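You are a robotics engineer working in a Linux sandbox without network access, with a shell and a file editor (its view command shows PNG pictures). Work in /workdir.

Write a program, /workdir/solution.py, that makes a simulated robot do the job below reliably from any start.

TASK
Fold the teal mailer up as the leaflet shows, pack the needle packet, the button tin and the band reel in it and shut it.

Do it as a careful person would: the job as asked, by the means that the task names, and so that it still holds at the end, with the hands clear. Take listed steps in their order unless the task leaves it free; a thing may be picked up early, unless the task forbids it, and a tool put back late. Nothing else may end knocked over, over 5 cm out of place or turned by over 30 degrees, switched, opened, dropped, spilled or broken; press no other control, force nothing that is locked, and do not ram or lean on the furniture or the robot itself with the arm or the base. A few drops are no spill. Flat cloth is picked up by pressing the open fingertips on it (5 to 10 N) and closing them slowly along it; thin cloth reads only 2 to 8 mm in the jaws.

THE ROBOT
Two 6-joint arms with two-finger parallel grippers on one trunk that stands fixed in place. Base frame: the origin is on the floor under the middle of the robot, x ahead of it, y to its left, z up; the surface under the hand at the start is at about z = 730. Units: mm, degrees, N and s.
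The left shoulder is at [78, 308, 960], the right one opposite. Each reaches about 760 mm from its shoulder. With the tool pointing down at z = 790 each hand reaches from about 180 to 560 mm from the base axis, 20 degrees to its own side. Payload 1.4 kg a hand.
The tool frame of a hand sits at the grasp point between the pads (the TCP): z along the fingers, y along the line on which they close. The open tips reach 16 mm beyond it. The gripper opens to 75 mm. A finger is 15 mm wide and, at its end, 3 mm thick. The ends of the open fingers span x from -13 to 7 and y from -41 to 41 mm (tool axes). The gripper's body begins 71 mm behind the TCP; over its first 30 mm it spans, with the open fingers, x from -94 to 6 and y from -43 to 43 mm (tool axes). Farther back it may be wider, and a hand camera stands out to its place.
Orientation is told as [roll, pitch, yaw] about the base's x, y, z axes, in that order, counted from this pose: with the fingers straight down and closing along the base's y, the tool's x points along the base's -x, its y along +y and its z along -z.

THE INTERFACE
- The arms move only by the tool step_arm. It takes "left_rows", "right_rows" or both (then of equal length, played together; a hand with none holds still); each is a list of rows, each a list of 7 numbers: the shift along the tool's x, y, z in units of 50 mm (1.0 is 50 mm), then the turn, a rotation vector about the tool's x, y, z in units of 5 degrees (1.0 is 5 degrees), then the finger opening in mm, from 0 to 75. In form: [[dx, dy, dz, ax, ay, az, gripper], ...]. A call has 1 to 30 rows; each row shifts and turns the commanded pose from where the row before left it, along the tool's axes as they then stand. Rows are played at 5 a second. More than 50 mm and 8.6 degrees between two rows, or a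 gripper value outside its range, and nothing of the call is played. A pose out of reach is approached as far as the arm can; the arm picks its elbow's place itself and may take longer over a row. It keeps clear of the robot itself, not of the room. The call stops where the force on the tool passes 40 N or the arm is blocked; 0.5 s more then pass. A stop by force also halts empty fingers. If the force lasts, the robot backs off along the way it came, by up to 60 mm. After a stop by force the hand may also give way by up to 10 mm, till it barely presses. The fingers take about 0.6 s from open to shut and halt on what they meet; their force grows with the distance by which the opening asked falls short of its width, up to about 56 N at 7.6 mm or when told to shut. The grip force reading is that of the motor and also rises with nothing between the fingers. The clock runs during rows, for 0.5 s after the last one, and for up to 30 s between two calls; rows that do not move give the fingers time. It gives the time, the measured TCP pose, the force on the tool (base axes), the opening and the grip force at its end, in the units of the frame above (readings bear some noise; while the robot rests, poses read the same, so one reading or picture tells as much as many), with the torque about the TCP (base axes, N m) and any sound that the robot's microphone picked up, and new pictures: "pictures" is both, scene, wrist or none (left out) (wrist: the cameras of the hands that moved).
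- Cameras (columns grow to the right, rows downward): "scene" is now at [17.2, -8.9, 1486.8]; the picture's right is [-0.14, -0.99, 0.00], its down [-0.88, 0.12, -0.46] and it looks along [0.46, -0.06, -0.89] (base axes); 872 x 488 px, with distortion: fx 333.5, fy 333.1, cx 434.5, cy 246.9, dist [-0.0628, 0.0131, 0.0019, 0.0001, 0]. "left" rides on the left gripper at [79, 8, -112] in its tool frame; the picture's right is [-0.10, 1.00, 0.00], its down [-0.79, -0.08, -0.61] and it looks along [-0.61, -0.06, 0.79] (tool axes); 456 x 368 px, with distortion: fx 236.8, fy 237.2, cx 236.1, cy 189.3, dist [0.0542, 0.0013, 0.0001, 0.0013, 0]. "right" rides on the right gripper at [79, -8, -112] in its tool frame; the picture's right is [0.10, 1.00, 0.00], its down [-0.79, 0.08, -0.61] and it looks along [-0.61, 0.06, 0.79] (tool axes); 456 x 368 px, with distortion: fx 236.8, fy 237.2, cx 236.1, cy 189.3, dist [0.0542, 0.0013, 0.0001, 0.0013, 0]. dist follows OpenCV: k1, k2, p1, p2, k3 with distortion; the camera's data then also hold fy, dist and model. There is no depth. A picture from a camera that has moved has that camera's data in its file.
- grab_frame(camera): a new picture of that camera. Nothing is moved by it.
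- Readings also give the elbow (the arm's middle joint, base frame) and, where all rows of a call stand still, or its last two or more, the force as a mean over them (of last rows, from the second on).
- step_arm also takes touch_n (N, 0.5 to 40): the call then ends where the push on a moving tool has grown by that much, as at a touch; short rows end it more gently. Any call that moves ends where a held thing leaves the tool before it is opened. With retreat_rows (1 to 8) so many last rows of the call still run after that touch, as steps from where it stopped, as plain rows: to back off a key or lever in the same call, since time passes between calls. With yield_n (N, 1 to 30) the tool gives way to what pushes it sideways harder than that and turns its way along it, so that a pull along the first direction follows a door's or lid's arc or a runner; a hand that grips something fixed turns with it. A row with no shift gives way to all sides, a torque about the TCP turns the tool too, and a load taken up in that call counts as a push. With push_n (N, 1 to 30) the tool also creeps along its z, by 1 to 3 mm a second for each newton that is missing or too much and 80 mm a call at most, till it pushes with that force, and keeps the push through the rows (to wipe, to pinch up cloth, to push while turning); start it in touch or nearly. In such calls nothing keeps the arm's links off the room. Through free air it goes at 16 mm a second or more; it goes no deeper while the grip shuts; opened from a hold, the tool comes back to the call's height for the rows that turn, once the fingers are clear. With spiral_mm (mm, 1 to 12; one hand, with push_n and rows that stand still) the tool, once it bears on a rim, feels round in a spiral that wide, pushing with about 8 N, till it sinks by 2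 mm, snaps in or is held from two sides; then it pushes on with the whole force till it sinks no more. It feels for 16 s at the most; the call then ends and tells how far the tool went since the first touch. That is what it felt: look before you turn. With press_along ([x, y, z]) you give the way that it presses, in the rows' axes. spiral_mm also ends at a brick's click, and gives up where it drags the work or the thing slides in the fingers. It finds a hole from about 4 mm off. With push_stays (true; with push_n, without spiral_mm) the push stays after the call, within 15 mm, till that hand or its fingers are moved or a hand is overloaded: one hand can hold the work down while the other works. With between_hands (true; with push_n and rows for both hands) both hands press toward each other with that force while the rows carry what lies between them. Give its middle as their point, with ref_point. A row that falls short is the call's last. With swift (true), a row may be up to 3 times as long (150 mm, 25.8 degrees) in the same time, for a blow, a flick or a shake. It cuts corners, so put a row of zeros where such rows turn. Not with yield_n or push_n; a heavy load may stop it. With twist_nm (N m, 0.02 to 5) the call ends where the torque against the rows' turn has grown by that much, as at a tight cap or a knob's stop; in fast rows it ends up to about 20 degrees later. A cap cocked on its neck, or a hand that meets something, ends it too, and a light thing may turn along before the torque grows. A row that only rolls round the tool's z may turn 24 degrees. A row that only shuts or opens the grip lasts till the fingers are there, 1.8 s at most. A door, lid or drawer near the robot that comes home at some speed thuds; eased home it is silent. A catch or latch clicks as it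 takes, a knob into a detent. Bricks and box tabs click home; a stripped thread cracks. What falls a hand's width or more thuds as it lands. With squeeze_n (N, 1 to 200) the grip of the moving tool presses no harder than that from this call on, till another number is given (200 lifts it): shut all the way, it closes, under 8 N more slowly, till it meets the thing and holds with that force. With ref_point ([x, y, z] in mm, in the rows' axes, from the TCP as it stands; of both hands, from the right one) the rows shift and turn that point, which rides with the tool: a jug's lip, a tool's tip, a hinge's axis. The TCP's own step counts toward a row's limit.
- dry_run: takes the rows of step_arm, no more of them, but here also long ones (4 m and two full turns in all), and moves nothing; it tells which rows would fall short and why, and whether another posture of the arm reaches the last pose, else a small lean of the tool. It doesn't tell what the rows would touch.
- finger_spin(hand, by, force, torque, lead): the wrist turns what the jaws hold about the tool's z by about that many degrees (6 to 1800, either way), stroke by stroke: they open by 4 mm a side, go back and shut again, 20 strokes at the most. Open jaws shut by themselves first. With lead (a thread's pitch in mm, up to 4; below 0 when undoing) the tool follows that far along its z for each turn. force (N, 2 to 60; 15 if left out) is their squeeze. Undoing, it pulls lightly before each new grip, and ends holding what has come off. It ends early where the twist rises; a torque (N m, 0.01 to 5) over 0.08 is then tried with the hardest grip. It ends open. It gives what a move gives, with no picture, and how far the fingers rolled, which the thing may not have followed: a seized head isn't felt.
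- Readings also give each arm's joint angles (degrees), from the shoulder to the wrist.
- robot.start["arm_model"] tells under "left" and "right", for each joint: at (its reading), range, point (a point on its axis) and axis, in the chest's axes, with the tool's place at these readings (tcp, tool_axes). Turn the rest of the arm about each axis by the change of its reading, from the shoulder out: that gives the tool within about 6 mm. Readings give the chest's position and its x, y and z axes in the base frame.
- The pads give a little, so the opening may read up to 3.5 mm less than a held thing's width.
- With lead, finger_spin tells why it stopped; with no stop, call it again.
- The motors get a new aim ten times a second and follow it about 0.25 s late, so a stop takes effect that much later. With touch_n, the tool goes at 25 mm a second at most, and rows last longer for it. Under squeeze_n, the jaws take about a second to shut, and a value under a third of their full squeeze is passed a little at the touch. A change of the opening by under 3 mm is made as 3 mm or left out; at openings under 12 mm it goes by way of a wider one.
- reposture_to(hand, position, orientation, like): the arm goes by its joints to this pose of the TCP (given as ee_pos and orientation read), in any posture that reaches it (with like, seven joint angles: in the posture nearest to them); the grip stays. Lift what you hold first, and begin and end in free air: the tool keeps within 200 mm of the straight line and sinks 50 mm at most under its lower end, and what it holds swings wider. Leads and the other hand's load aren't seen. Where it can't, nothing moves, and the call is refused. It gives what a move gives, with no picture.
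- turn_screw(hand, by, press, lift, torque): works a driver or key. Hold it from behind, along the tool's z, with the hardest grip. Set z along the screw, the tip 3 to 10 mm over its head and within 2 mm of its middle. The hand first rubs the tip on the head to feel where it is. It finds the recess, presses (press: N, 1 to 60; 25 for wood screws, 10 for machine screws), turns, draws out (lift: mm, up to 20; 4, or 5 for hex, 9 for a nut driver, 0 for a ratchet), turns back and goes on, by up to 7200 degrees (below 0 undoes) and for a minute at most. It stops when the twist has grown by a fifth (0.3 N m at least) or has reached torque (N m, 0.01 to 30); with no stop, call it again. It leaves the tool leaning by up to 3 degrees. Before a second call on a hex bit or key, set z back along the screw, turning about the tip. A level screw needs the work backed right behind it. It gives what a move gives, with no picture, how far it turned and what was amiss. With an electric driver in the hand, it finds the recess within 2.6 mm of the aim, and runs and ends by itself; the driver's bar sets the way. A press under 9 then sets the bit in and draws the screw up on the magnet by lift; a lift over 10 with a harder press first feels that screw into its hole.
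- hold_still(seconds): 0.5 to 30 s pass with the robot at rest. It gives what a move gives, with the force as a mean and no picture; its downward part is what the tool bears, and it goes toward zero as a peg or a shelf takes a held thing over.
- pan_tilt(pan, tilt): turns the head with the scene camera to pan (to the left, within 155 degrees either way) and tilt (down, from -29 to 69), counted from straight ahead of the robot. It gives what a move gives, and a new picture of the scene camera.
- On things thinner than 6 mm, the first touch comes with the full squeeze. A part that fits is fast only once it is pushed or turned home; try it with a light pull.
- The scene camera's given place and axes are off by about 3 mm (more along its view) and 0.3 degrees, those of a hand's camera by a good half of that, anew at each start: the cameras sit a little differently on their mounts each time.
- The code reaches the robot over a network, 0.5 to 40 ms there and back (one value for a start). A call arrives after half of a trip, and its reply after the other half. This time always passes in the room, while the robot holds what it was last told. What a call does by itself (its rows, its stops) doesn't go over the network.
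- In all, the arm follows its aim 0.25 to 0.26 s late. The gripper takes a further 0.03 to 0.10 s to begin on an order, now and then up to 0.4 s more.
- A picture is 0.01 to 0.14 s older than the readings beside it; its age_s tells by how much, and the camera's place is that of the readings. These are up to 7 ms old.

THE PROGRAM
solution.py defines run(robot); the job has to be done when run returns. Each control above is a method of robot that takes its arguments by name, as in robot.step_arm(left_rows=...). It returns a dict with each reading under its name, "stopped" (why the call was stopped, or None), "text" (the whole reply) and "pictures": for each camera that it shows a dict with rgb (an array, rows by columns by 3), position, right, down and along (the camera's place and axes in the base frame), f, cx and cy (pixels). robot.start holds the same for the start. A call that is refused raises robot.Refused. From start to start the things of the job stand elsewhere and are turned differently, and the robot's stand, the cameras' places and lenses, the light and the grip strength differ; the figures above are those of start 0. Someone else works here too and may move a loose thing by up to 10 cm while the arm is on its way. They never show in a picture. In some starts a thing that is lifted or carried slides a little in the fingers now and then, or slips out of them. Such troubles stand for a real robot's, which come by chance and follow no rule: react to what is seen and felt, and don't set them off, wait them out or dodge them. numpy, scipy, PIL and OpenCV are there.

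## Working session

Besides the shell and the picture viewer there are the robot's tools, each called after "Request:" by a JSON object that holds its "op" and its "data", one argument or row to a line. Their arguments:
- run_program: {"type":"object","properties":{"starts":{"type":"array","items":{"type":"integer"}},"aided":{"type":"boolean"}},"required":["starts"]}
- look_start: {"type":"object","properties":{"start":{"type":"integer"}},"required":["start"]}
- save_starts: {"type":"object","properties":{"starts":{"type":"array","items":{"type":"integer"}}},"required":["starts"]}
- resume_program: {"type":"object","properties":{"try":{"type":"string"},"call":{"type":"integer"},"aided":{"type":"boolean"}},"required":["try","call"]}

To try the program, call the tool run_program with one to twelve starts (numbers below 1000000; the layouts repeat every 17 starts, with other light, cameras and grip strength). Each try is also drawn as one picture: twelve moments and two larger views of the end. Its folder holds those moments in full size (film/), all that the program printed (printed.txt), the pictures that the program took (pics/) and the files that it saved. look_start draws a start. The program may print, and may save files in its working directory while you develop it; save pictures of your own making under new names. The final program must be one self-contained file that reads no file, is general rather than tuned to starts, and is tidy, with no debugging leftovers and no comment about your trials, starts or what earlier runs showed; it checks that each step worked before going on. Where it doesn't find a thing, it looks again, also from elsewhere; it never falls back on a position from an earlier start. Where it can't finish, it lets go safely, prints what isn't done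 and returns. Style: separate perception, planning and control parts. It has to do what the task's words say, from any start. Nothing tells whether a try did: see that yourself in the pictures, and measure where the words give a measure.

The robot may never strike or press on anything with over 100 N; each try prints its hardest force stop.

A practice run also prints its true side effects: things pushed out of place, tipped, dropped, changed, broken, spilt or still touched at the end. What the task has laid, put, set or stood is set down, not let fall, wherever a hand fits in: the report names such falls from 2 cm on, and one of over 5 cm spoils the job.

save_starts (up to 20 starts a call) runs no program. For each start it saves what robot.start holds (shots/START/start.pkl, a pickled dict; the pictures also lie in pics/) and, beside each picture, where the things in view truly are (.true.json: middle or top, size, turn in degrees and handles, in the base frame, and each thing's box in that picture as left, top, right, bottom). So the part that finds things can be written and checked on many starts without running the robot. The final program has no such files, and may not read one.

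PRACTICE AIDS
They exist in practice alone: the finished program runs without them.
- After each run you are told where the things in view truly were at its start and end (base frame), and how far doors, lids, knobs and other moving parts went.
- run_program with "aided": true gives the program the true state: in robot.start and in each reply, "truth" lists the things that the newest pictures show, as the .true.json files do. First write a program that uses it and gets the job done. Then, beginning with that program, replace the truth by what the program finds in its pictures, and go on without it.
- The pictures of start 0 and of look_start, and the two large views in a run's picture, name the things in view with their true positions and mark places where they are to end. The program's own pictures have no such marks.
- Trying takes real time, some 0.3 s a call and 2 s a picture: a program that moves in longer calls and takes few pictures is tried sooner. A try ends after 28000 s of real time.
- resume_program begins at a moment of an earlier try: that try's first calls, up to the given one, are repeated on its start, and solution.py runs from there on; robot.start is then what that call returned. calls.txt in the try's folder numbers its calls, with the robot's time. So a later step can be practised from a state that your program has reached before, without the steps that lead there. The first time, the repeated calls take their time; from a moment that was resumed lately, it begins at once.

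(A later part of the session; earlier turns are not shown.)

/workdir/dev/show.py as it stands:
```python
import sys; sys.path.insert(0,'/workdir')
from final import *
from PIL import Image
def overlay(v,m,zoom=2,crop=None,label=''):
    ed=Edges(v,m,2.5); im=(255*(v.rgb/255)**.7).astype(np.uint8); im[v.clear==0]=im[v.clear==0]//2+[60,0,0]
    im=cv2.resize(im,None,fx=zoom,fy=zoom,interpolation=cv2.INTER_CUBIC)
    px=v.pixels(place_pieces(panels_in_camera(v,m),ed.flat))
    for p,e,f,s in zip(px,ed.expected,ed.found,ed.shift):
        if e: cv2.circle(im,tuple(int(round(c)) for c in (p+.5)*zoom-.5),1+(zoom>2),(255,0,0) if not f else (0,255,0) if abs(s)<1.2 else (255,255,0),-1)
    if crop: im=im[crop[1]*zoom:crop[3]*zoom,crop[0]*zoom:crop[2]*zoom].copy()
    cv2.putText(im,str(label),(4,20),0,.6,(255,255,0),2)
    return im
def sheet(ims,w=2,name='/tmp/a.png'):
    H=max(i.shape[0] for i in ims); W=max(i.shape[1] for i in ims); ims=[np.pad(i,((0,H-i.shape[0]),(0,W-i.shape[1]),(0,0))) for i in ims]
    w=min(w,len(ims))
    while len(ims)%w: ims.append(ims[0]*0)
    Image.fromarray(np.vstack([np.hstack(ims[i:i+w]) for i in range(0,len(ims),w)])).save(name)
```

Request:
{"op": "run_program", "data": {
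  "starts": [219,211,204,205,206,207,209,213,218],
  "aided": true
}}

```text
start 219: the program ran to its end; ended at 1247 s after 658 calls; force stops 1, the hardest at 40 N; side effects: none; picture: runs/079_start219/film.png
truly, at the start (base frame, mm): teal mailer middle [441.0, 94.0, 731.0], turned -28.0 degrees; needle packet middle [361.0, -102.0, 738.0], turned -83.0 degrees; teal mailer inside top [442.0, 97.0, 733.0], turned -28.0 degrees; button tin middle [386.0, 377.0, 738.0], turned -23.0 degrees; band reel middle [380.0, -220.0, 738.0], turned -35.0 degrees; teal mailer left back ear middle [380.0, 222.0, 731.0], turned to 0.0 degrees (shut 90.0, open 0.0); teal mailer left lid wing middle [428.0, 293.0, 731.0], turned to 0.0 degrees (shut 90.0, open 0.0); teal mailer left outer wall middle [331.0, 153.0, 731.0], turned to -0.0 degrees (shut 90.0, open 0.0); teal mailer left wall top middle [300.0, 169.0, 731.0], turned to 0.0 degrees (shut 90.0, open 0.0); teal mailer left inner wall middle [270.0, 186.0, 731.0], turned to 0.0 degrees (shut 90.0, open 0.0); teal mailer left front ear middle [301.0, 74.0, 731.0], turned to -0.0 degrees (shut 90.0, open 0.0); teal mailer back wall middle [481.0, 169.0, 731.0], turned to -0.0 degrees (shut 90.0, open 0.0); teal mailer lid middle [521.0, 243.0, 731.0], turned to -0.0 degrees (shut 90.0, open 0.0); teal mailer front wall middle [400.0, 19.0, 731.0], turned to 0.0 degrees (shut 90.0, open 0.0); teal mailer tuck flap middle [559.0, 314.0, 731.0], turned to -0.0 degrees (shut 90.0, open 0.0); teal mailer right front ear middle [501.0, -34.0, 731.0], turned to -0.0 degrees (shut 90.0, open 0.0)
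truly, at the end (base frame, mm): frame riser middle [315.0, 616.0, 737.0], turned 90.0 degrees; wing nut middle [385.0, 616.0, 739.0], turned 16.0 degrees; teal mailer right wall top middle [381.0, -97.0, 795.0], turned to 81.6 degrees (shut 90.0, open 0.0); frame riser middle [315.0, 674.0, 737.0], turned 90.0 degrees; wing nut middle [385.0, 674.0, 739.0], turned 4.0 degrees; teal mailer right outer wall middle [381.0, -101.0, 763.0], turned to 89.6 degrees (shut 90.0, open 0.0); teal mailer left wall top middle [385.0, 83.0, 795.0], turned to 81.2 degrees (shut 90.0, open 0.0); teal mailer right inner wall middle [381.0, -94.0, 765.0], turned to 97.7 degrees (shut 90.0, open 0.0); teal mailer right lid wing middle [383.0, -88.0, 769.0], turned to 92.1 degrees (shut 90.0, open 0.0); teal mailer left outer wall middle [385.0, 86.0, 763.0], turned to 89.6 degrees (shut 90.0, open 0.0); teal mailer left inner wall middle [385.0, 79.0, 765.0], turned to 98.1 degrees (shut 90.0, open 0.0); frame riser middle [315.0, 732.0, 737.0], turned 90.0 degrees; wing nut middle [385.0, 732.0, 739.0], turned -8.0 degrees; heddle block middle [475.0, 715.0, 751.0], turned -84.0 degrees; teal mailer lid middle [383.0, -7.0, 792.0], turned to 91.5 degrees (shut 90.0, open 0.0); teal mailer front wall middle [329.0, -6.0, 763.0], turned to 89.3 degrees (shut 90.0, open 0.0)
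truly, parts that move: teal mailer left back ear turns from 90 (shut) to 0 (open) degrees: 0 at the start, -16.4 to 143.6 on the way, 89.5 at the end; teal mailer left lid wing turns from 90 (shut) to 0 (open) degrees: 0 at the start, -0.1 to 151.9 on the way, 90 at the end; teal mailer left outer wall turns from 90 (shut) to 0 (open) degrees: -0 at the start, -2.2 to 90.4 on the way, 89.6 at the end; teal mailer left wall top turns from 90 (shut) to 0 (open) degrees: 0 at the start, -0.8 to 98.1 on the way, 81.2 at the end; teal mailer left inner wall turns from 90 (shut) to 0 (open) degrees: 0 at the start, 0 to 111.9 on the way, 98.1 at the end; teal mailer left front ear turns from 90 (shut) to 0 (open) degrees: -0 at the start, -22.9 to 146.3 on the way, 89.5 at the end; teal mailer back wall turns from 90 (shut) to 0 (open) degrees: -0 at the start, -0 to 144 on the way, 91 at the end; teal mailer lid turns from 90 (shut) to 0 (open) degrees: -0 at the start, -1.2 to 91.5 on the way, 91.5 at the end
stopped in row 5 (right hand): the force on the tool passed its limit at 40 N (the readings are from after the stop); the commanded pose is now the measured one; trying again
the packet is no longer where it was; trying again
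the left hand cannot reach [480.   9. 932.]; trying again

start 211: the program ran to its end; ended at 1188 s after 621 calls; force stops 0; side effects: none; picture: runs/079_start211/film.png
truly, at the start (base frame, mm): teal mailer middle [401.0, -153.0, 731.0], turned -123.0 degrees; needle packet middle [411.0, -441.0, 738.0], turned -73.0 degrees; teal mailer inside top [404.0, -155.0, 733.0], turned -123.0 degrees; button tin middle [241.0, 167.0, 738.0], turned -178.0 degrees; band reel middle [273.0, -414.0, 738.0], turned -67.0 degrees; teal mailer front wall middle [329.0, -106.0, 731.0], turned to 0.0 degrees (shut 90.0, open 0.0); teal mailer left front ear middle [393.0, -11.0, 731.0], turned to -0.0 degrees (shut 90.0, open 0.0); teal mailer right front ear middle [268.0, -201.0, 731.0], turned to -0.0 degrees (shut 90.0, open 0.0); teal mailer left outer wall middle [469.0, -48.0, 731.0], turned to -0.0 degrees (shut 90.0, open 0.0); teal mailer right inner wall middle [294.0, -315.0, 731.0], turned to 0.0 degrees (shut 90.0, open 0.0); teal mailer left wall top middle [489.0, -19.0, 731.0], turned to 0.0 degrees (shut 90.0, open 0.0); teal mailer left inner wall middle [507.0, 9.0, 731.0], turned to 0.0 degrees (shut 90.0, open 0.0); teal mailer right wall top middle [313.0, -286.0, 731.0], turned to 0.0 degrees (shut 90.0, open 0.0); teal mailer right back ear middle [408.0, -294.0, 731.0], turned to 0.0 degrees (shut 90.0, open 0.0); teal mailer right outer wall middle [332.0, -257.0, 731.0], turned to -0.0 degrees (shut 90.0, open 0.0); teal mailer right lid wing middle [484.0, -334.0, 731.0], turned to 0.0 degrees (shut 90.0, open 0.0)
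truly, at the end (base frame, mm): wing nut middle [335.0, 466.0, 739.0], turned 16.0 degrees; frame riser middle [265.0, 466.0, 737.0], turned 90.0 degrees; wing nut middle [335.0, 524.0, 739.0], turned 4.0 degrees; frame riser middle [265.0, 524.0, 737.0], turned 90.0 degrees; heddle block middle [425.0, 565.0, 751.0], turned -84.0 degrees; wing nut middle [335.0, 582.0, 739.0], turned -8.0 degrees; frame riser middle [265.0, 582.0, 737.0], turned 90.0 degrees; wound shuttle middle [510.0, 555.0, 739.0], turned -93.0 degrees; heddle block middle [425.0, 630.0, 751.0], turned -96.0 degrees; teal mailer right wall top middle [387.0, -96.0, 795.0], turned to 82.0 degrees (shut 90.0, open 0.0); teal mailer left wall top middle [386.0, 84.0, 795.0], turned to 81.1 degrees (shut 90.0, open 0.0); teal mailer right outer wall middle [387.0, -100.0, 763.0], turned to 89.6 degrees (shut 90.0, open 0.0); teal mailer right inner wall middle [387.0, -93.0, 764.0], turned to 97.3 degrees (shut 90.0, open 0.0); teal mailer right lid wing middle [388.0, -87.0, 769.0], turned to 93.7 degrees (shut 90.0, open 0.0); teal mailer left outer wall middle [386.0, 87.0, 763.0], turned to 89.6 degrees (shut 90.0, open 0.0); teal mailer left inner wall middle [386.0, 80.0, 765.0], turned to 98.2 degrees (shut 90.0, open 0.0)
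truly, parts that move: teal mailer front wall turns from 90 (shut) to 0 (open) degrees: 0 at the start, -0.2 to 148 on the way, 89.2 at the end; teal mailer left front ear turns from 90 (shut) to 0 (open) degrees: -0 at the start, -25.2 to 149.3 on the way, 89.5 at the end; teal mailer right front ear turns from 90 (shut) to 0 (open) degrees: -0 at the start, -25.2 to 147.4 on the way, 89.5 at the end; teal mailer left outer wall turns from 90 (shut) to 0 (open) degrees: -0 at the start, -0.8 to 90.4 on the way, 89.6 at the end; teal mailer right inner wall turns from 90 (shut) to 0 (open) degrees: 0 at the start, -0.1 to 110.1 on the way, 97.3 at the end; teal mailer left wall top turns from 90 (shut) to 0 (open) degrees: 0 at the start, -0.8 to 97.9 on the way, 81.1 at the end; teal mailer left inner wall turns from 90 (shut) to 0 (open) degrees: 0 at the start, 0 to 110.3 on the way, 98.2 at the end; teal mailer right wall top turns from 90 (shut) to 0 (open) degrees: 0 at the start, -0.8 to 98.7 on the way, 82 at the end

start 204: the program ran to its end; ended at 1165 s after 583 calls; force stops 0; side effects: none; picture: runs/079_start204/film.png
truly, at the start (base frame, mm): teal mailer middle [361.0, -40.0, 731.0], turned -114.0 degrees; needle packet middle [279.0, -385.0, 738.0], turned 75.0 degrees; teal mailer inside top [364.0, -41.0, 733.0], turned -114.0 degrees; button tin middle [325.0, 289.0, 738.0], turned -62.0 degrees; band reel middle [420.0, -286.0, 738.0], turned 69.0 degrees; teal mailer front wall middle [283.0, -4.0, 731.0], turned to 0.0 degrees (shut 90.0, open 0.0); teal mailer left front ear middle [331.0, 99.0, 731.0], turned to -0.0 degrees (shut 90.0, open 0.0); teal mailer right inner wall middle [280.0, -216.0, 731.0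], turned to 0.0 degrees (shut 90.0, open 0.0); teal mailer right wall top middle [295.0, -185.0, 731.0], turned to 0.0 degrees (shut 90.0, open 0.0); teal mailer right outer wall middle [309.0, -153.0, 731.0], turned to -0.0 degrees (shut 90.0, open 0.0); teal mailer left outer wall middle [412.0, 74.0, 731.0], turned to -0.0 degrees (shut 90.0, open 0.0); teal mailer right back ear middle [390.0, -178.0, 731.0], turned to 0.0 degrees (shut 90.0, open 0.0); teal mailer right front ear middle [237.0, -108.0, 731.0], turned to -0.0 degrees (shut 90.0, open 0.0); teal mailer left wall top middle [427.0, 106.0, 731.0], turned to 0.0 degrees (shut 90.0, open 0.0); teal mailer left inner wall middle [441.0, 137.0, 731.0], turned to 0.0 degrees (shut 90.0, open 0.0); teal mailer right lid wing middle [472.0, -205.0, 731.0], turned to 0.0 degrees (shut 90.0, open 0.0)
truly, at the end (base frame, mm): wing nut middle [335.0, 466.0, 739.0], turned 16.0 degrees; frame riser middle [265.0, 466.0, 737.0], turned 90.0 degrees; wing nut middle [335.0, 524.0, 739.0], turned 4.0 degrees; frame riser middle [265.0, 524.0, 737.0], turned 90.0 degrees; heddle block middle [425.0, 565.0, 751.0], turned -84.0 degrees; wing nut middle [335.0, 582.0, 739.0], turned -8.0 degrees; frame riser middle [265.0, 582.0, 737.0], turned 90.0 degrees; wound shuttle middle [510.0, 555.0, 739.0], turned -93.0 degrees; heddle block middle [425.0, 630.0, 751.0], turned -96.0 degrees; teal mailer left wall top middle [388.0, 97.0, 795.0], turned to 80.8 degrees (shut 90.0, open 0.0); teal mailer right wall top middle [385.0, -83.0, 795.0], turned to 80.8 degrees (shut 90.0, open 0.0); teal mailer left outer wall middle [388.0, 101.0, 763.0], turned to 89.6 degrees (shut 90.0, open 0.0); teal mailer left inner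 wall middle [388.0, 94.0, 765.0], turned to 98.5 degrees (shut 90.0, open 0.0); teal mailer right outer wall middle [385.0, -86.0, 763.0], turned to 89.6 degrees (shut 90.0, open 0.0); teal mailer right inner wall middle [385.0, -79.0, 765.0], turned to 98.5 degrees (shut 90.0, open 0.0); teal mailer lid middle [387.0, 7.0, 792.0], turned to 91.3 degrees (shut 90.0, open 0.0)
truly, parts that move: teal mailer front wall turns from 90 (shut) to 0 (open) degrees: 0 at the start, 0 to 149.9 on the way, 89.2 at the end; teal mailer left front ear turns from 90 (shut) to 0 (open) degrees: -0 at the start, -30.3 to 146.2 on the way, 89.5 at the end; teal mailer right inner wall turns from 90 (shut) to 0 (open) degrees: 0 at the start, 0 to 109.7 on the way, 98.5 at the end; teal mailer right wall top turns from 90 (shut) to 0 (open) degrees: 0 at the start, -0.7 to 98.3 on the way, 80.8 at the end; teal mailer right outer wall turns from 90 (shut) to 0 (open) degrees: -0 at the start, -3 to 90.4 on the way, 89.6 at the end; teal mailer left outer wall turns from 90 (shut) to 0 (open) degrees: -0 at the start, -0.3 to 90.4 on the way, 89.6 at the end; teal mailer right back ear turns from 90 (shut) to 0 (open) degrees: 0 at the start, -23.4 to 142 on the way, 89.5 at the end; teal mailer right front ear turns from 90 (shut) to 0 (open) degrees: -0 at the start, -30.3 to 146.2 on the way, 89.5 at the end

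start 205: the program ran to its end; ended at 1245 s after 646 calls; force stops 0; side effects: none; picture: runs/079_start205/film.png
truly, at the start (base frame, mm): teal mailer middle [434.0, -9.0, 731.0], turned -9.0 degrees; needle packet middle [430.0, -194.0, 738.0], turned 24.0 degrees; teal mailer inside top [435.0, -5.0, 733.0], turned -9.0 degrees; button tin middle [486.0, 353.0, 738.0], turned -67.0 degrees; band reel middle [370.0, -304.0, 738.0], turned -153.0 degrees; teal mailer left back ear middle [335.0, 91.0, 731.0], turned to 0.0 degrees (shut 90.0, open 0.0); teal mailer left front ear middle [309.0, -75.0, 731.0], turned to -0.0 degrees (shut 90.0, open 0.0); teal mailer left lid wing middle [356.0, 174.0, 731.0], turned to 0.0 degrees (shut 90.0, open 0.0); teal mailer front wall middle [421.0, -94.0, 731.0], turned to 0.0 degrees (shut 90.0, open 0.0); teal mailer left outer wall middle [311.0, 10.0, 731.0], turned to -0.0 degrees (shut 90.0, open 0.0); teal mailer left wall top middle [276.0, 15.0, 731.0], turned to -0.0 degrees (shut 90.0, open 0.0); teal mailer left inner wall middle [242.0, 20.0, 731.0], turned to -0.0 degrees (shut 90.0, open 0.0); teal mailer back wall middle [447.0, 75.0, 731.0], turned to -0.0 degrees (shut 90.0, open 0.0); teal mailer lid middle [460.0, 158.0, 731.0], turned to -0.0 degrees (shut 90.0, open 0.0); teal mailer right front ear middle [534.0, -110.0, 731.0], turned to -0.0 degrees (shut 90.0, open 0.0); teal mailer tuck flap middle [472.0, 237.0, 731.0], turned to -0.0 degrees (shut 90.0, open 0.0)
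truly, at the end (base frame, mm): frame riser middle [315.0, 616.0, 737.0], turned 90.0 degrees; wing nut middle [385.0, 616.0, 739.0], turned 16.0 degrees; teal mailer right wall top middle [382.0, -93.0, 795.0], turned to 82.5 degrees (shut 90.0, open 0.0); frame riser middle [315.0, 674.0, 737.0], turned 90.0 degrees; teal mailer left wall top middle [390.0, 87.0, 795.0], turned to 82.9 degrees (shut 90.0, open 0.0); wing nut middle [385.0, 674.0, 739.0], turned 4.0 degrees; teal mailer right outer wall middle [382.0, -97.0, 763.0], turned to 89.6 degrees (shut 90.0, open 0.0); teal mailer right inner wall middle [382.0, -89.0, 764.0], turned to 96.8 degrees (shut 90.0, open 0.0); teal mailer left outer wall middle [390.0, 90.0, 763.0], turned to 89.6 degrees (shut 90.0, open 0.0); teal mailer right lid wing middle [383.0, -83.0, 769.0], turned to 94.6 degrees (shut 90.0, open 0.0); teal mailer left inner wall middle [389.0, 83.0, 764.0], turned to 96.4 degrees (shut 90.0, open 0.0); frame riser middle [315.0, 732.0, 737.0], turned 90.0 degrees; heddle block middle [475.0, 715.0, 751.0], turned -84.0 degrees; wing nut middle [385.0, 732.0, 739.0], turned -8.0 degrees; teal mailer lid middle [386.0, -3.0, 792.0], turned to 91.5 degrees (shut 90.0, open 0.0)
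truly, parts that move: teal mailer left back ear turns from 90 (shut) to 0 (open) degrees: 0 at the start, -32.4 to 141.9 on the way, 89.5 at the end; teal mailer left front ear turns from 90 (shut) to 0 (open) degrees: -0 at the start, -25.2 to 148 on the way, 89.5 at the end; teal mailer left lid wing turns from 90 (shut) to 0 (open) degrees: 0 at the start, -0.1 to 150 on the way, 89.1 at the end; teal mailer front wall turns from 90 (shut) to 0 (open) degrees: 0 at the start, 0 to 148.1 on the way, 89.3 at the end; teal mailer left outer wall turns from 90 (shut) to 0 (open) degrees: -0 at the start, -2.6 to 90.4 on the way, 89.6 at the end; teal mailer left wall top turns from 90 (shut) to 0 (open) degrees: -0 at the start, -0.7 to 98.4 on the way, 82.9 at the end; teal mailer left inner wall turns from 90 (shut) to 0 (open) degrees: -0 at the start, -0 to 110.7 on the way, 96.4 at the end; teal mailer back wall turns from 90 (shut) to 0 (open) degrees: -0 at the start, -0.1 to 149.9 on the way, 91.2 at the end

start 206: the program ran to its end; ended at 1108 s after 570 calls; force stops 0; side effects: none; picture: runs/079_start206/film.png
truly, at the start (base frame, mm): teal mailer middle [339.0, -37.0, 731.0], turned -79.0 degrees; needle packet middle [525.0, -409.0, 738.0], turned 55.0 degrees; teal mailer inside top [343.0, -37.0, 733.0], turned -79.0 degrees; button tin middle [419.0, 280.0, 738.0], turned 139.0 degrees; band reel middle [338.0, -358.0, 738.0], turned -151.0 degrees; teal mailer left front ear middle [235.0, 59.0, 731.0], turned to -0.0 degrees (shut 90.0, open 0.0); teal mailer left outer wall middle [316.0, 86.0, 731.0], turned to -0.0 degrees (shut 90.0, open 0.0); teal mailer right inner wall middle [374.0, -228.0, 731.0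], turned to 0.0 degrees (shut 90.0, open 0.0); teal mailer front wall middle [255.0, -53.0, 731.0], turned to 0.0 degrees (shut 90.0, open 0.0); teal mailer right front ear middle [277.0, -164.0, 731.0], turned to -0.0 degrees (shut 90.0, open 0.0); teal mailer right wall top middle [368.0, -194.0, 731.0], turned to 0.0 degrees (shut 90.0, open 0.0); teal mailer left wall top middle [310.0, 120.0, 731.0], turned to 0.0 degrees (shut 90.0, open 0.0); teal mailer right outer wall middle [362.0, -160.0, 731.0], turned to -0.0 degrees (shut 90.0, open 0.0); teal mailer left inner wall middle [303.0, 154.0, 731.0], turned to 0.0 degrees (shut 90.0, open 0.0); teal mailer left back ear middle [401.0, 90.0, 731.0], turned to 0.0 degrees (shut 90.0, open 0.0); teal mailer back wall middle [423.0, -22.0, 731.0], turned to -0.0 degrees (shut 90.0, open 0.0)
truly, at the end (base frame, mm): frame riser middle [315.0, 516.0, 737.0], turned 90.0 degrees; wing nut middle [385.0, 516.0, 739.0], turned 16.0 degrees; frame riser middle [315.0, 574.0, 737.0], turned 90.0 degrees; wing nut middle [385.0, 574.0, 739.0], turned 4.0 degrees; frame riser middle [315.0, 632.0, 737.0], turned 90.0 degrees; wing nut middle [385.0, 632.0, 739.0], turned -8.0 degrees; heddle block middle [475.0, 615.0, 751.0], turned -84.0 degrees; teal mailer right wall top middle [377.0, -98.0, 795.0], turned to 81.2 degrees (shut 90.0, open 0.0); teal mailer right outer wall middle [377.0, -101.0, 763.0], turned to 89.6 degrees (shut 90.0, open 0.0); teal mailer right inner wall middle [377.0, -94.0, 765.0], turned to 98.1 degrees (shut 90.0, open 0.0); teal mailer left wall top middle [389.0, 82.0, 795.0], turned to 81.8 degrees (shut 90.0, open 0.0); heddle block middle [475.0, 680.0, 751.0], turned -96.0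 degrees; wound shuttle middle [560.0, 605.0, 739.0], turned -93.0 degrees; teal mailer left outer wall middle [390.0, 85.0, 763.0], turned to 89.6 degrees (shut 90.0, open 0.0); teal mailer left inner wall middle [389.0, 78.0, 765.0], turned to 97.5 degrees (shut 90.0, open 0.0); teal mailer lid middle [384.0, -8.0, 792.0], turned to 91.5 degrees (shut 90.0, open 0.0)
truly, parts that move: teal mailer left front ear turns from 90 (shut) to 0 (open) degrees: -0 at the start, -32.5 to 149.7 on the way, 89.5 at the end; teal mailer left outer wall turns from 90 (shut) to 0 (open) degrees: -0 at the start, -2.1 to 90.4 on the way, 89.6 at the end; teal mailer right inner wall turns from 90 (shut) to 0 (open) degrees: 0 at the start, 0 to 110.5 on the way, 98.1 at the end; teal mailer front wall turns from 90 (shut) to 0 (open) degrees: 0 at the start, 0 to 150.6 on the way, 89.3 at the end; teal mailer right front ear turns from 90 (shut) to 0 (open) degrees: -0 at the start, -32.5 to 144.8 on the way, 89.5 at the end; teal mailer right wall top turns from 90 (shut) to 0 (open) degrees: 0 at the start, -0.8 to 98.4 on the way, 81.2 at the end; teal mailer left wall top turns from 90 (shut) to 0 (open) degrees: 0 at the start, -0.9 to 98.2 on the way, 81.8 at the end; teal mailer right outer wall turns from 90 (shut) to 0 (open) degrees: -0 at the start, -0.1 to 90.4 on the way, 89.6 at the end
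the disc is no longer where it was; trying again

start 207: the program ran to its end; ended at 1153 s after 601 calls; force stops 0; side effects: none; picture: runs/079_start207/film.png
truly, at the start (base frame, mm): teal mailer middle [383.0, 81.0, 731.0], turned -59.0 degrees; needle packet middle [554.0, -309.0, 738.0], turned -90.0 degrees; teal mailer inside top [387.0, 83.0, 733.0], turned -59.0 degrees; button tin middle [416.0, 369.0, 738.0], turned 20.0 degrees; band reel middle [426.0, -190.0, 738.0], turned 31.0 degrees; teal mailer right front ear middle [369.0, -60.0, 731.0], turned to -0.0 degrees (shut 90.0, open 0.0); teal mailer left outer wall middle [320.0, 189.0, 731.0], turned to -0.0 degrees (shut 90.0, open 0.0); teal mailer left front ear middle [253.0, 136.0, 731.0], turned to -0.0 degrees (shut 90.0, open 0.0); teal mailer front wall middle [310.0, 38.0, 731.0], turned to 0.0 degrees (shut 90.0, open 0.0); teal mailer left wall top middle [302.0, 218.0, 731.0], turned to 0.0 degrees (shut 90.0, open 0.0); teal mailer right outer wall middle [447.0, -26.0, 731.0], turned to -0.0 degrees (shut 90.0, open 0.0); teal mailer right wall top middle [465.0, -56.0, 731.0], turned to 0.0 degrees (shut 90.0, open 0.0); teal mailer right inner wall middle [482.0, -86.0, 731.0], turned to 0.0 degrees (shut 90.0, open 0.0); teal mailer left inner wall middle [284.0, 248.0, 731.0], turned to 0.0 degrees (shut 90.0, open 0.0); teal mailer left back ear middle [398.0, 222.0, 731.0], turned to 0.0 degrees (shut 90.0, open 0.0); teal mailer back wall middle [457.0, 125.0, 731.0], turned to -0.0 degrees (shut 90.0, open 0.0)
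truly, at the end (base frame, mm): frame riser middle [315.0, 566.0, 737.0], turned 90.0 degrees; wing nut middle [385.0, 566.0, 739.0], turned 16.0 degrees; frame riser middle [315.0, 624.0, 737.0], turned 90.0 degrees; wing nut middle [385.0, 624.0, 739.0], turned 4.0 degrees; teal mailer right wall top middle [391.0, -89.0, 795.0], turned to 80.5 degrees (shut 90.0, open 0.0); teal mailer left wall top middle [390.0, 91.0, 795.0], turned to 82.0 degrees (shut 90.0, open 0.0); frame riser middle [315.0, 682.0, 737.0], turned 90.0 degrees; wing nut middle [385.0, 682.0, 739.0], turned -8.0 degrees; heddle block middle [475.0, 665.0, 751.0], turned -84.0 degrees; teal mailer right outer wall middle [391.0, -92.0, 763.0], turned to 89.6 degrees (shut 90.0, open 0.0); teal mailer left outer wall middle [390.0, 95.0, 763.0], turned to 89.6 degrees (shut 90.0, open 0.0); teal mailer right inner wall middle [391.0, -85.0, 765.0], turned to 98.8 degrees (shut 90.0, open 0.0); teal mailer left inner wall middle [390.0, 87.0, 764.0], turned to 97.3 degrees (shut 90.0, open 0.0); wound shuttle middle [560.0, 655.0, 739.0], turned -93.0 degrees; heddle block middle [475.0, 730.0, 751.0], turned -96.0 degrees; teal mailer lid middle [391.0, 1.0, 792.0], turned to 91.5 degrees (shut 90.0, open 0.0)
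truly, parts that move: teal mailer right front ear turns from 90 (shut) to 0 (open) degrees: -0 at the start, -18.6 to 149.5 on the way, 89.5 at the end; teal mailer left outer wall turns from 90 (shut) to 0 (open) degrees: -0 at the start, -2.3 to 90.4 on the way, 89.6 at the end; teal mailer left front ear turns from 90 (shut) to 0 (open) degrees: -0 at the start, -18.6 to 147.9 on the way, 89.5 at the end; teal mailer front wall turns from 90 (shut) to 0 (open) degrees: 0 at the start, 0 to 145.5 on the way, 89.3 at the end; teal mailer left wall top turns from 90 (shut) to 0 (open) degrees: 0 at the start, -0.7 to 97.4 on the way, 82 at the end; teal mailer right outer wall turns from 90 (shut) to 0 (open) degrees: -0 at the start, -0.6 to 90.4 on the way, 89.6 at the end; teal mailer right wall top turns from 90 (shut) to 0 (open) degrees: 0 at the start, -0.7 to 98.5 on the way, 80.5 at the end; teal mailer right inner wall turns from 90 (shut) to 0 (open) degrees: 0 at the start, 0 to 109.6 on the way, 98.8 at the end

start 209: the program ran to its end; ended at 632 s after 314 calls; force stops 0; side effects: none; picture: runs/079_start209/film.png
truly, at the start (base frame, mm): teal mailer middle [407.0, 6.0, 731.0], turned -65.0 degrees; needle packet middle [602.0, -167.0, 738.0], turned 145.0 degrees; teal mailer inside top [410.0, 8.0, 733.0], turned -65.0 degrees; button tin middle [417.0, 273.0, 738.0], turned 78.0 degrees; band reel middle [289.0, -284.0, 738.0], turned -112.0 degrees; teal mailer left outer wall middle [354.0, 120.0, 731.0], turned to -0.0 degrees (shut 90.0, open 0.0); teal mailer left front ear middle [283.0, 75.0, 731.0], turned to -0.0 degrees (shut 90.0, open 0.0); teal mailer left wall top middle [340.0, 152.0, 731.0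], turned to 0.0 degrees (shut 90.0, open 0.0); teal mailer left inner wall middle [325.0, 183.0, 731.0], turned to 0.0 degrees (shut 90.0, open 0.0); teal mailer front wall middle [329.0, -29.0, 731.0], turned to 0.0 degrees (shut 90.0, open 0.0); teal mailer left back ear middle [435.0, 145.0, 731.0], turned to 0.0 degrees (shut 90.0, open 0.0); teal mailer back wall middle [484.0, 42.0, 731.0], turned to -0.0 degrees (shut 90.0, open 0.0); teal mailer right front ear middle [378.0, -132.0, 731.0], turned to -0.0 degrees (shut 90.0, open 0.0); teal mailer left lid wing middle [517.0, 173.0, 731.0], turned to 0.0 degrees (shut 90.0, open 0.0); teal mailer lid middle [561.0, 77.0, 731.0], turned to -0.0 degrees (shut 90.0, open 0.0); teal mailer right outer wall middle [459.0, -107.0, 731.0], turned to -0.0 degrees (shut 90.0, open 0.0)
truly, at the end (base frame, mm): teal mailer middle [380.0, -1.0, 731.0], turned -89.0 degrees; needle packet middle [552.0, -315.0, 738.0], turned 178.0 degrees; teal mailer inside top [384.0, -1.0, 733.0], turned -89.0 degrees; button tin middle [315.0, 319.0, 738.0], turned 86.0 degrees; band reel middle [289.0, -284.0, 738.0], turned -112.0 degrees; frame riser middle [315.0, 516.0, 737.0], turned 90.0 degrees; wing nut middle [385.0, 516.0, 739.0], turned 16.0 degrees; frame riser middle [315.0, 574.0, 737.0], turned 90.0 degrees; wing nut middle [385.0, 574.0, 739.0], turned 4.0 degrees; teal mailer right inner wall middle [382.0, -195.0, 732.0], turned to 0.5 degrees (shut 90.0, open 0.0); teal mailer left inner wall middle [378.0, 193.0, 732.0], turned to 0.6 degrees (shut 90.0, open 0.0); frame riser middle [315.0, 632.0, 737.0], turned 90.0 degrees; wing nut middle [385.0, 632.0, 739.0], turned -8.0 degrees; teal mailer right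 lid wing middle [453.0, -105.0, 846.0], turned to 0.2 degrees (shut 90.0, open 0.0); teal mailer left lid wing middle [451.0, 105.0, 846.0], turned to 0.2 degrees (shut 90.0, open 0.0); teal mailer right wall top middle [381.0, -160.0, 732.0], turned to -0.3 degrees (shut 90.0, open 0.0)
truly, parts that move: teal mailer left outer wall turns from 90 (shut) to 0 (open) degrees: -0 at the start, -1.8 to 0.6 on the way, 0.1 at the end; teal mailer left front ear turns from 90 (shut) to 0 (open) degrees: -0 at the start, -27.7 to 148.5 on the way, 87.8 at the end; teal mailer left wall top turns from 90 (shut) to 0 (open) degrees: 0 at the start, -0.7 to 0.4 on the way, -0.7 at the end; teal mailer left inner wall turns from 90 (shut) to 0 (open) degrees: 0 at the start, -0.1 to 1 on the way, 0.6 at the end; teal mailer front wall turns from 90 (shut) to 0 (open) degrees: 0 at the start, 0 to 148.8 on the way, 87.6 at the end; teal mailer left back ear turns from 90 (shut) to 0 (open) degrees: 0 at the start, -32.6 to 0.2 on the way, -16.2 at the end; teal mailer back wall turns from 90 (shut) to 0 (open) degrees: -0 at the start, -0 to 150 on the way, 80.8 at the end; teal mailer right front ear turns from 90 (shut) to 0 (open) degrees: -0 at the start, -27.7 to 1.3 on the way, -12.5 at the end
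the right hand cannot reach [ 305. -130.  775.]; trying again
the right hand cannot reach [ 304. -132.  775.]; trying again
the right hand cannot reach [ 302. -145.  775.]; trying again
the right hand cannot reach [ 301. -147.  775.]; giving up

start 213: the program ran to its end; ended at 1165 s after 607 calls; force stops 0; side effects: none; picture: runs/079_start213/film.png
truly, at the start (base frame, mm): teal mailer middle [386.0, -69.0, 731.0], turned -24.0 degrees; needle packet middle [507.0, -400.0, 738.0], turned 28.0 degrees; teal mailer inside top [388.0, -65.0, 733.0], turned -24.0 degrees; button tin middle [268.0, 185.0, 738.0], turned -64.0 degrees; band reel middle [295.0, -276.0, 738.0], turned -68.0 degrees; teal mailer left back ear middle [316.0, 54.0, 731.0], turned to 0.0 degrees (shut 90.0, open 0.0); teal mailer left wall top middle [240.0, -4.0, 731.0], turned to 0.0 degrees (shut 90.0, open 0.0); teal mailer left outer wall middle [272.0, -18.0, 731.0], turned to -0.0 degrees (shut 90.0, open 0.0); teal mailer left inner wall middle [209.0, 10.0, 731.0], turned to 0.0 degrees (shut 90.0, open 0.0); teal mailer left lid wing middle [358.0, 129.0, 731.0], turned to 0.0 degrees (shut 90.0, open 0.0); teal mailer front wall middle [352.0, -147.0, 731.0], turned to 0.0 degrees (shut 90.0, open 0.0); teal mailer right front ear middle [456.0, -192.0, 731.0], turned to -0.0 degrees (shut 90.0, open 0.0); teal mailer back wall middle [421.0, 10.0, 731.0], turned to -0.0 degrees (shut 90.0, open 0.0); teal mailer left front ear middle [248.0, -100.0, 731.0], turned to -0.0 degrees (shut 90.0, open 0.0); teal mailer lid middle [455.0, 86.0, 731.0], turned to -0.0 degrees (shut 90.0, open 0.0); teal mailer tuck flap middle [487.0, 160.0, 731.0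], turned to -0.0 degrees (shut 90.0, open 0.0)
truly, at the end (base frame, mm): wing nut middle [285.0, 516.0, 739.0], turned 16.0 degrees; frame riser middle [215.0, 516.0, 737.0], turned 90.0 degrees; wing nut middle [285.0, 574.0, 739.0], turned 4.0 degrees; heddle block middle [375.0, 615.0, 751.0], turned -84.0 degrees; frame riser middle [215.0, 574.0, 737.0], turned 90.0 degrees; wing nut middle [285.0, 632.0, 739.0], turned -8.0 degrees; wound shuttle middle [460.0, 605.0, 739.0], turned -93.0 degrees; teal mailer left wall top middle [374.0, 91.0, 795.0], turned to 82.5 degrees (shut 90.0, open 0.0); heddle block middle [375.0, 680.0, 751.0], turned -96.0 degrees; teal mailer right wall top middle [372.0, -89.0, 795.0], turned to 81.1 degrees (shut 90.0, open 0.0); teal mailer left outer wall middle [374.0, 94.0, 763.0], turned to 89.6 degrees (shut 90.0, open 0.0); teal mailer right outer wall middle [372.0, -93.0, 763.0], turned to 89.6 degrees (shut 90.0, open 0.0); teal mailer left inner wall middle [374.0, 87.0, 764.0], turned to 96.8 degrees (shut 90.0, open 0.0); teal mailer right inner wall middle [372.0, -86.0, 765.0], turned to 98.2 degrees (shut 90.0, open 0.0); teal mailer lid middle [373.0, 1.0, 792.0], turned to 91.3 degrees (shut 90.0, open 0.0)
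truly, parts that move: teal mailer left back ear turns from 90 (shut) to 0 (open) degrees: 0 at the start, -51 to 139.7 on the way, 89.5 at the end; teal mailer left wall top turns from 90 (shut) to 0 (open) degrees: 0 at the start, -0.8 to 98 on the way, 82.5 at the end; teal mailer left outer wall turns from 90 (shut) to 0 (open) degrees: -0 at the start, -2.2 to 90.4 on the way, 89.6 at the end; teal mailer left inner wall turns from 90 (shut) to 0 (open) degrees: 0 at the start, 0 to 109.6 on the way, 96.8 at the end; teal mailer left lid wing turns from 90 (shut) to 0 (open) degrees: 0 at the start, 0 to 152.6 on the way, 90.9 at the end; teal mailer front wall turns from 90 (shut) to 0 (open) degrees: 0 at the start, 0 to 150.6 on the way, 89.2 at the end; teal mailer right front ear turns from 90 (shut) to 0 (open) degrees: -0 at the start, -32.1 to 145.9 on the way, 89.5 at the end; teal mailer back wall turns from 90 (shut) to 0 (open) degrees: -0 at the start, -0 to 153.3 on the way, 91.2 at the end
the packet is no longer where it was; trying again

start 218: the program ran to its end; ended at 1198 s after 608 calls; force stops 0; side effects: none; picture: runs/079_start218/film.png
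truly, at the start (base frame, mm): teal mailer middle [373.0, -12.0, 731.0], turned -94.0 degrees; needle packet middle [395.0, -305.0, 738.0], turned -67.0 degrees; teal mailer inside top [377.0, -13.0, 733.0], turned -94.0 degrees; button tin middle [302.0, 300.0, 738.0], turned -44.0 degrees; band reel middle [483.0, -226.0, 738.0], turned -127.0 degrees; teal mailer left front ear middle [298.0, 108.0, 731.0], turned to -0.0 degrees (shut 90.0, open 0.0); teal mailer left outer wall middle [382.0, 112.0, 731.0], turned to -0.0 degrees (shut 90.0, open 0.0); teal mailer left wall top middle [385.0, 147.0, 731.0], turned to 0.0 degrees (shut 90.0, open 0.0); teal mailer front wall middle [288.0, -6.0, 731.0], turned to 0.0 degrees (shut 90.0, open 0.0); teal mailer left inner wall middle [388.0, 181.0, 731.0], turned to 0.0 degrees (shut 90.0, open 0.0); teal mailer left back ear middle [465.0, 95.0, 731.0], turned to 0.0 degrees (shut 90.0, open 0.0); teal mailer back wall middle [458.0, -19.0, 731.0], turned to -0.0 degrees (shut 90.0, open 0.0); teal mailer right front ear middle [280.0, -119.0, 731.0], turned to -0.0 degrees (shut 90.0, open 0.0); teal mailer right outer wall middle [363.0, -137.0, 731.0], turned to -0.0 degrees (shut 90.0, open 0.0); teal mailer left lid wing middle [550.0, 79.0, 731.0], turned to 0.0 degrees (shut 90.0, open 0.0); teal mailer lid middle [542.0, -26.0, 731.0], turned to -0.0 degrees (shut 90.0, open 0.0)
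truly, at the end (base frame, mm): frame riser middle [315.0, 616.0, 737.0], turned 90.0 degrees; wing nut middle [385.0, 616.0, 739.0], turned 16.0 degrees; teal mailer right wall top middle [378.0, -88.0, 795.0], turned to 82.3 degrees (shut 90.0, open 0.0); frame riser middle [315.0, 674.0, 737.0], turned 90.0 degrees; teal mailer left wall top middle [382.0, 92.0, 795.0], turned to 80.5 degrees (shut 90.0, open 0.0); wing nut middle [385.0, 674.0, 739.0], turned 4.0 degrees; teal mailer right outer wall middle [378.0, -92.0, 763.0], turned to 89.6 degrees (shut 90.0, open 0.0); teal mailer left outer wall middle [382.0, 95.0, 763.0], turned to 89.6 degrees (shut 90.0, open 0.0); teal mailer right inner wall middle [378.0, -84.0, 764.0], turned to 97.0 degrees (shut 90.0, open 0.0); teal mailer left inner wall middle [382.0, 88.0, 765.0], turned to 98.8 degrees (shut 90.0, open 0.0); heddle block middle [475.0, 715.0, 751.0], turned -84.0 degrees; wing nut middle [385.0, 732.0, 739.0], turned -8.0 degrees; teal mailer lid middle [380.0, 2.0, 792.0], turned to 91.3 degrees (shut 90.0, open 0.0); wound shuttle middle [560.0, 705.0, 739.0], turned -93.0 degrees
truly, parts that move: teal mailer left front ear turns from 90 (shut) to 0 (open) degrees: -0 at the start, -26.3 to 145 on the way, 89.5 at the end; teal mailer left outer wall turns from 90 (shut) to 0 (open) degrees: -0 at the start, -0.8 to 90.4 on the way, 89.6 at the end; teal mailer left wall top turns from 90 (shut) to 0 (open) degrees: 0 at the start, -0.8 to 98.4 on the way, 80.5 at the end; teal mailer front wall turns from 90 (shut) to 0 (open) degrees: 0 at the start, 0 to 148.5 on the way, 89.2 at the end; teal mailer left inner wall turns from 90 (shut) to 0 (open) degrees: 0 at the start, 0 to 110.7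 on the way, 98.8 at the end; teal mailer left back ear turns from 90 (shut) to 0 (open) degrees: 0 at the start, -23.9 to 139.8 on the way, 89.5 at the end; teal mailer back wall turns from 90 (shut) to 0 (open) degrees: -0 at the start, -0 to 146.6 on the way, 91.2 at the end; teal mailer right front ear turns from 90 (shut) to 0 (open) degrees: -0 at the start, -26.3 to 145.4 on the way, 89.5 at the end
the packet is no longer where it was; trying again
```

```bash
cd /workdir; tail -22 runs/079_start209/out.txt; echo; grep -n -B3 -A3 -E ">>>|STOP" runs/079_start219/out.txt | cut -c1-220; for s in 206 213 218; do echo $s; grep -B2 -A3 -E ">>>" runs/079_start$s/out.txt | cut -c1-220; done
```

```text
#255 hold_front_wall (388,-1,-90) d(3,1,0) B=83/82
#257 >>> the right hand cannot reach [ 305. -130.  775.]; trying again
#266 inspect (388,-2,-90) d(3,0,0) F=88/88 B=82/82 rfe=-14/-12
#268 approach (388,-2,-90) d(3,0,0) 
#272 hold_front_wall (385,-2,-89) d(3,0,0) B=83/82
#274 >>> the right hand cannot reach [ 304. -132.  775.]; trying again
#283 inspect (385,-2,-89) d(2,1,-0) F=87/88 B=82/82 rfe=-13/-12
#285 approach (385,-2,-89) d(2,1,0) 
#290 hold_front_wall (385,1,-90) d(3,1,0) B=82/81
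#292 >>> the right hand cannot reach [ 302. -145.  775.]; trying again
#301 inspect (385,1,-90) d(2,1,0) F=88/88 B=81/81 rfe=-13/-12
#303 approach (386,0,-90) d(3,0,0) 
#307 hold_front_wall (383,0,-89) d(3,1,1) B=82/81
#309 >>> the right hand cannot reach [ 301. -147.  775.]; giving up
Traceback (most recent call last):
  File "/workdir/dev/harness.py", line 76, in run
    snap(i); Pr(f'== {i} {name} from #{tap.n} t={tap.t:.0f}'); F.attempt(job.rig,stage,*([tries] if tries else [])); snap(i+1)
                                                               ~~~~~~~~~^^^^^^^^^^^^^^^^^^^^^^^^^^^^^^^^^^^^^^^^^^^
  File "/workdir/final.py", line 2205, in attempt
    raise Failed("no try is left")
final.Failed: no try is left


11-#114 back_wall (344,3,-59) d(1,0,0) B=-0/-0 lbe=1/0 rbe=-1/0
12-#117 approach (344,3,-59) d(1,0,0) B=0/-0
13-#121 work_under_edge (344,3,-59) d(1,0,0) 
14:#124 STOP stopped in row 5 (right hand): the force on the tool passed its limit at 40 N (the readings are from after the stop); the commanded pose is now the measured one back_wall:2067 start_back_wall:1381 work_under
15-#124 NOTE stopped in row 5 (right hand) the force on the tool passed its limit at 40 N (the readings are from after the stop); the commanded pose is now the measured one
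16:#124 >>> stopped in row 5 (right hand): the force on the tool passed its limit at 40 N (the readings are from after the stop); the commanded pose is now the measured one; trying again
17-#132 back_wall (344,4,-59) d(1,1,0) B=0/-0 lbe=0/0 rbe=-1/0
18-#135 approach (344,4,-59) d(1,1,0) B=0/-0
19-#139 work_under_edge (344,4,-59) d(-0,1,-0) 
--
56-#369 approach (384,-1,-90) d(1,0,0) B=84/84
57-#373 hold_lid (381,-2,-90) d(1,0,0) B=89/88
58-#379 get_under_flap (385,-3,-90) d(2,0,-0) B=89/88 lo=19/18
59:#388 STOP stopped in row 11 (left hand): the held thing left the tool; the commanded pose is now the measured one <lambda>:2119 roll_flap:1670 latch_flap:1682
60-#388 NOTE stopped in row 11 (left hand) the held thing left the tool; the commanded pose is now the measured one
61:#389 STOP stopped in row 5 (left hand): the held thing left the tool; the commanded pose is now the measured one roll_flap:1670 latch_flap:1682 after_stop:1023
62-#389 NOTE stopped in row 5 (left hand) the held thing left the tool; the commanded pose is now the measured one
63-#397 NOTE heard click, click
64-#407 inspect (377,-1,-90) d(1,0,0) F=89/88 B=88/88 lo=89/90 lt=86/81 li=98/98
--
69-#423 approach (392,-2,-90) d(2,0,-0) B=89/88
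70-#427 hold_lid (391,-1,-90) d(3,1,-0) B=90/89
71-#433 get_under_flap (392,-0,-90) d(3,-0,-0) B=90/89 ro=21/18
72:#442 STOP stopped in row 11 (right hand): the held thing left the tool; the commanded pose is now the measured one <lambda>:2119 roll_flap:1670 latch_flap:1682
73-#442 NOTE stopped in row 11 (right hand) the held thing left the tool; the commanded pose is now the measured one
74-#444 NOTE heard click, click
75-#454 inspect (389,-3,-91) d(2,-0,0) F=91/90 B=90/90 ro=89/90 rt=85/81 ri=81/98
76-== 10 pack the needle packet, the button tin and the band reel from #454 t=856
77-#456 take_stock (390,-3,-91) d(3,-0,0) things packet[310. 169.   8.] tin[-380.   -9.    8.] reel[315. -70.   8.] 
78:#461 >>> the packet is no longer where it was; trying again
79-#468 take_stock (390,-3,-91) d(3,-0,0) things packet[288. 243.   8.] tin[-380.   -8.    8.] reel[315. -70.   8.] 
80-#478 pack (390,-3,-91) d(3,-0,0) 
81-#485 take_stock (390,-3,-91) d(3,-0,0) things packet[ 2.  2. 11.] tin[-380.   -9.    8.] reel[315. -70.   8.] 
--
99-#605 inspect (388,-4,-91) d(0,0,-0) L=0/-0 T=62/61 rw=94/92
100-== 14 shut the lid from #605 t=1113
101-#609 inspect (389,-4,-91) d(1,0,-0) B=91/90 L=-2/-0 T=62/61
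102:#609 >>> the left hand cannot reach [480.   9. 932.]; trying again
103-#618 inspect (388,-4,-91) d(0,0,-0) B=91/90 L=-2/-0 T=62/61
104-#620 approach (390,-4,-92) d(2,0,-1) 
105-#631 inspect (385,-6,-91) d(1,1,-0) B=93/91 L=39/40 T=63/62
206
== 1 put the blank in place from #45 t=101
#47 place_blank (339,-38,-80) d(-0,-1,-1) 
#53 >>> the disc is no longer where it was; trying again
#60 place_blank (339,-37,-79) d(-0,-0,-0) 
#63 place_blank (339,-38,-79) d(-0,-1,-0) 
#65 drag (339,-37,-80) d(-0,-0,-1) 
213
#405 approach (380,-4,-89) d(0,2,-0) 
#410 hold_front_wall (391,-0,-90) d(-0,2,-0) B=90/89
#417 >>> the packet is no longer where it was; trying again
#424 take_stock (391,-1,-90) d(-0,1,-0) things packet[424. 184.   8.] tin[-318.  -76.    8.] reel[275. -95.   8.] 
#434 pack (391,-1,-90) d(0,1,-0) 
#441 take_stock (391,-1,-90) d(-0,1,-0) things packet[ 4. -1. 11.] tin[-318.  -76.    8.] reel[275. -95.   8.] 
218
#410 approach (379,-0,-92) d(3,-0,0) 
#415 hold_front_wall (392,-1,-90) d(5,-0,0) B=91/89
#422 >>> the packet is no longer where it was; trying again
#429 take_stock (392,-1,-90) d(4,-0,-0) things packet[256.  -9.   8.] tin[-301.  -91.    8.] reel[314. 162.   8.] 
#439 pack (392,-1,-90) d(4,-0,-0) 
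#446 take_stock (392,-1,-90) d(4,-0,-0) things packet[-0. -4. 11.] tin[-301.  -91.    8.] reel[314. 162.   8.] 
```

```bash
cd /workdir; cat dev/scan.py; cat dev/rp.py; ls runs | tail -25; nproc
```

```text
"""feasible box places per stage: scan.py stage... ; prints joint margin/body clearance/leaflet distance"""
import sys; sys.argv,ARG=sys.argv[:1],sys.argv[1:]
exec(open('/workdir/dev/stub2.py').read().split("FOOT=")[0])
import copy
Rig.play=pl
row=Arm.row; M={}
def row2(s,*a):
    r=row(s,*a); C,rad=s.chain.spheres(s.command,s.opening)
    M['j']=min(M.get('j',99),s.chain.margin(s.goal)); M['b']=min(M.get('b',99),body_clearance(C,rad))
    C,rad=s.chain.spheres(s.goal,s.opening); M['l']=max(M.get('l',0),-leaflet_clearance(C,rad,0))
    return r
Arm.row=row2
start=pickle.load(open('/workdir/shots/3/start.pkl','rb'))
def state(i):
    f={'front':88,'back':85}
    for k,(w,s) in enumerate([(w,s) for w in('front','back') for s in SIDES]): f[part(s,w+' ear')]=86 if i>4+k else -15
    for k,s in enumerate(SIDES):
        if i>8+k: f.update(flap_folds(s,*LATCHED)); f['back']=89
        if i>12+k: f[part(s,'wing')]=91
    if i>11: f['tuck']=66
    return f
Job.put_box_in_place=lambda s:None
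YS=eval(os.environ.get('YS','[(0,0)]')); XS=eval(os.environ.get('XS','range(360,441,10)'))
for i in map(int,ARG):
  for y,yaw in YS:
    out=[]
    for x in XS:
        s=Stub(start); job=Job(Rig(s)); s.rig=job.rig; job.rig.mailer=job.rig.work_pose=Mailer(x=x,y=y,yaw=-90.+yaw,**state(i)); W[:]=[job,0,i,0]
        job.all=job.things=[Thing('packet',np.r_[430,-330,730.],0),Thing('disc',np.r_[330,-330,730.],0),Thing('disc',np.r_[330,330,730.],0)]
        go_home(job.rig); M.clear()
        try: job.stages()[i][1](); out.append(f"{x}:j{M['j']:.0f} b{M['b']:.0f} l{M['l']:.0f}")
        except Failed as e: out.append(f'{x}:X '+[f.name for f in traceback.extract_tb(e.__traceback__) if f.name not in('go','fly','move','steps','reach','<dictcomp>','approach')][-1])
    print(i,(y,yaw),' | '.join(out),flush=True)
"""offline views from a run's log"""
import sys,pickle,glob; sys.path.insert(0,'/workdir/dev'); sys.path.insert(0,'/workdir')
from show import *
import harness
np.set_printoptions(precision=1,suppress=True,linewidth=200)
CAM={v:k for k,v in NAME.items()}
class Run:
    def __init__(s,name,cal=None):
        s.dir=f'/workdir/runs/{name}'; L=pickle.load(open(s.dir+'/log.pkl','rb')); s.log=L['log']; s.start=L['start']
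        sn=pickle.load(open((f'/workdir/runs/{cal}' if cal else s.dir)+'/snaps.pkl','rb')); s.job=pickle.loads(sn[max(sn)][1]); s.rig=s.job.rig
        s.by={e['n']:e for e in s.log}
    def truth(s,n):
        t={}
        for e in s.log:
            if e['n']<=n: t.update(harness.truth(e['r']))
        return t
    def mailer(s,n): return Mailer(**{k:v for k,v in s.truth(n).items() if k in PANELS or k in('x','y','yaw')})
    def view(s,n,cam=None):
        e=s.by[n]; pics=e['r']['pictures']; cam=cam or next(iter(pics))
        st=[x['r'] for x in s.log if x['n']<=n and 'left_ee_pos' in x['r']][-1:] or [s.start]
        for a in s.rig.arms.values(): a.read(st[0]); a.restart()
        class R:
            def grab_frame(_,camera): return e['r']
        s.rig.robot=R(); return s.rig.view(CAM[cam])
    def moves(s,a,b):
        for e in s.log:
            if a<=e['n']<=b:
                print(e['n'],e['where'].split()[-1] if e['where'] else '',' | '.join(f"{NAME[h][0]} {p} e{d} F{f} o{g:.0f}" for h,(p,d,f,g) in e.get('info',{}).items()),*(e['r'].get('pictures') or []))
CROP=(290,120,580,370)
if __name__=='__main__':
    r=Run(sys.argv[1]); r.moves(int(sys.argv[2]),int(sys.argv[3]))
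074_start3
075_start3
076_start113
076_start21
076_start40
076_start58
076_start76
076_start95
077_start131
077_start149
077_start168
077_start186
077_start21
077_start76
077_start95
078_start212
079_start204
079_start205
079_start206
079_start207
079_start209
079_start211
079_start213
079_start218
079_start219
2
```

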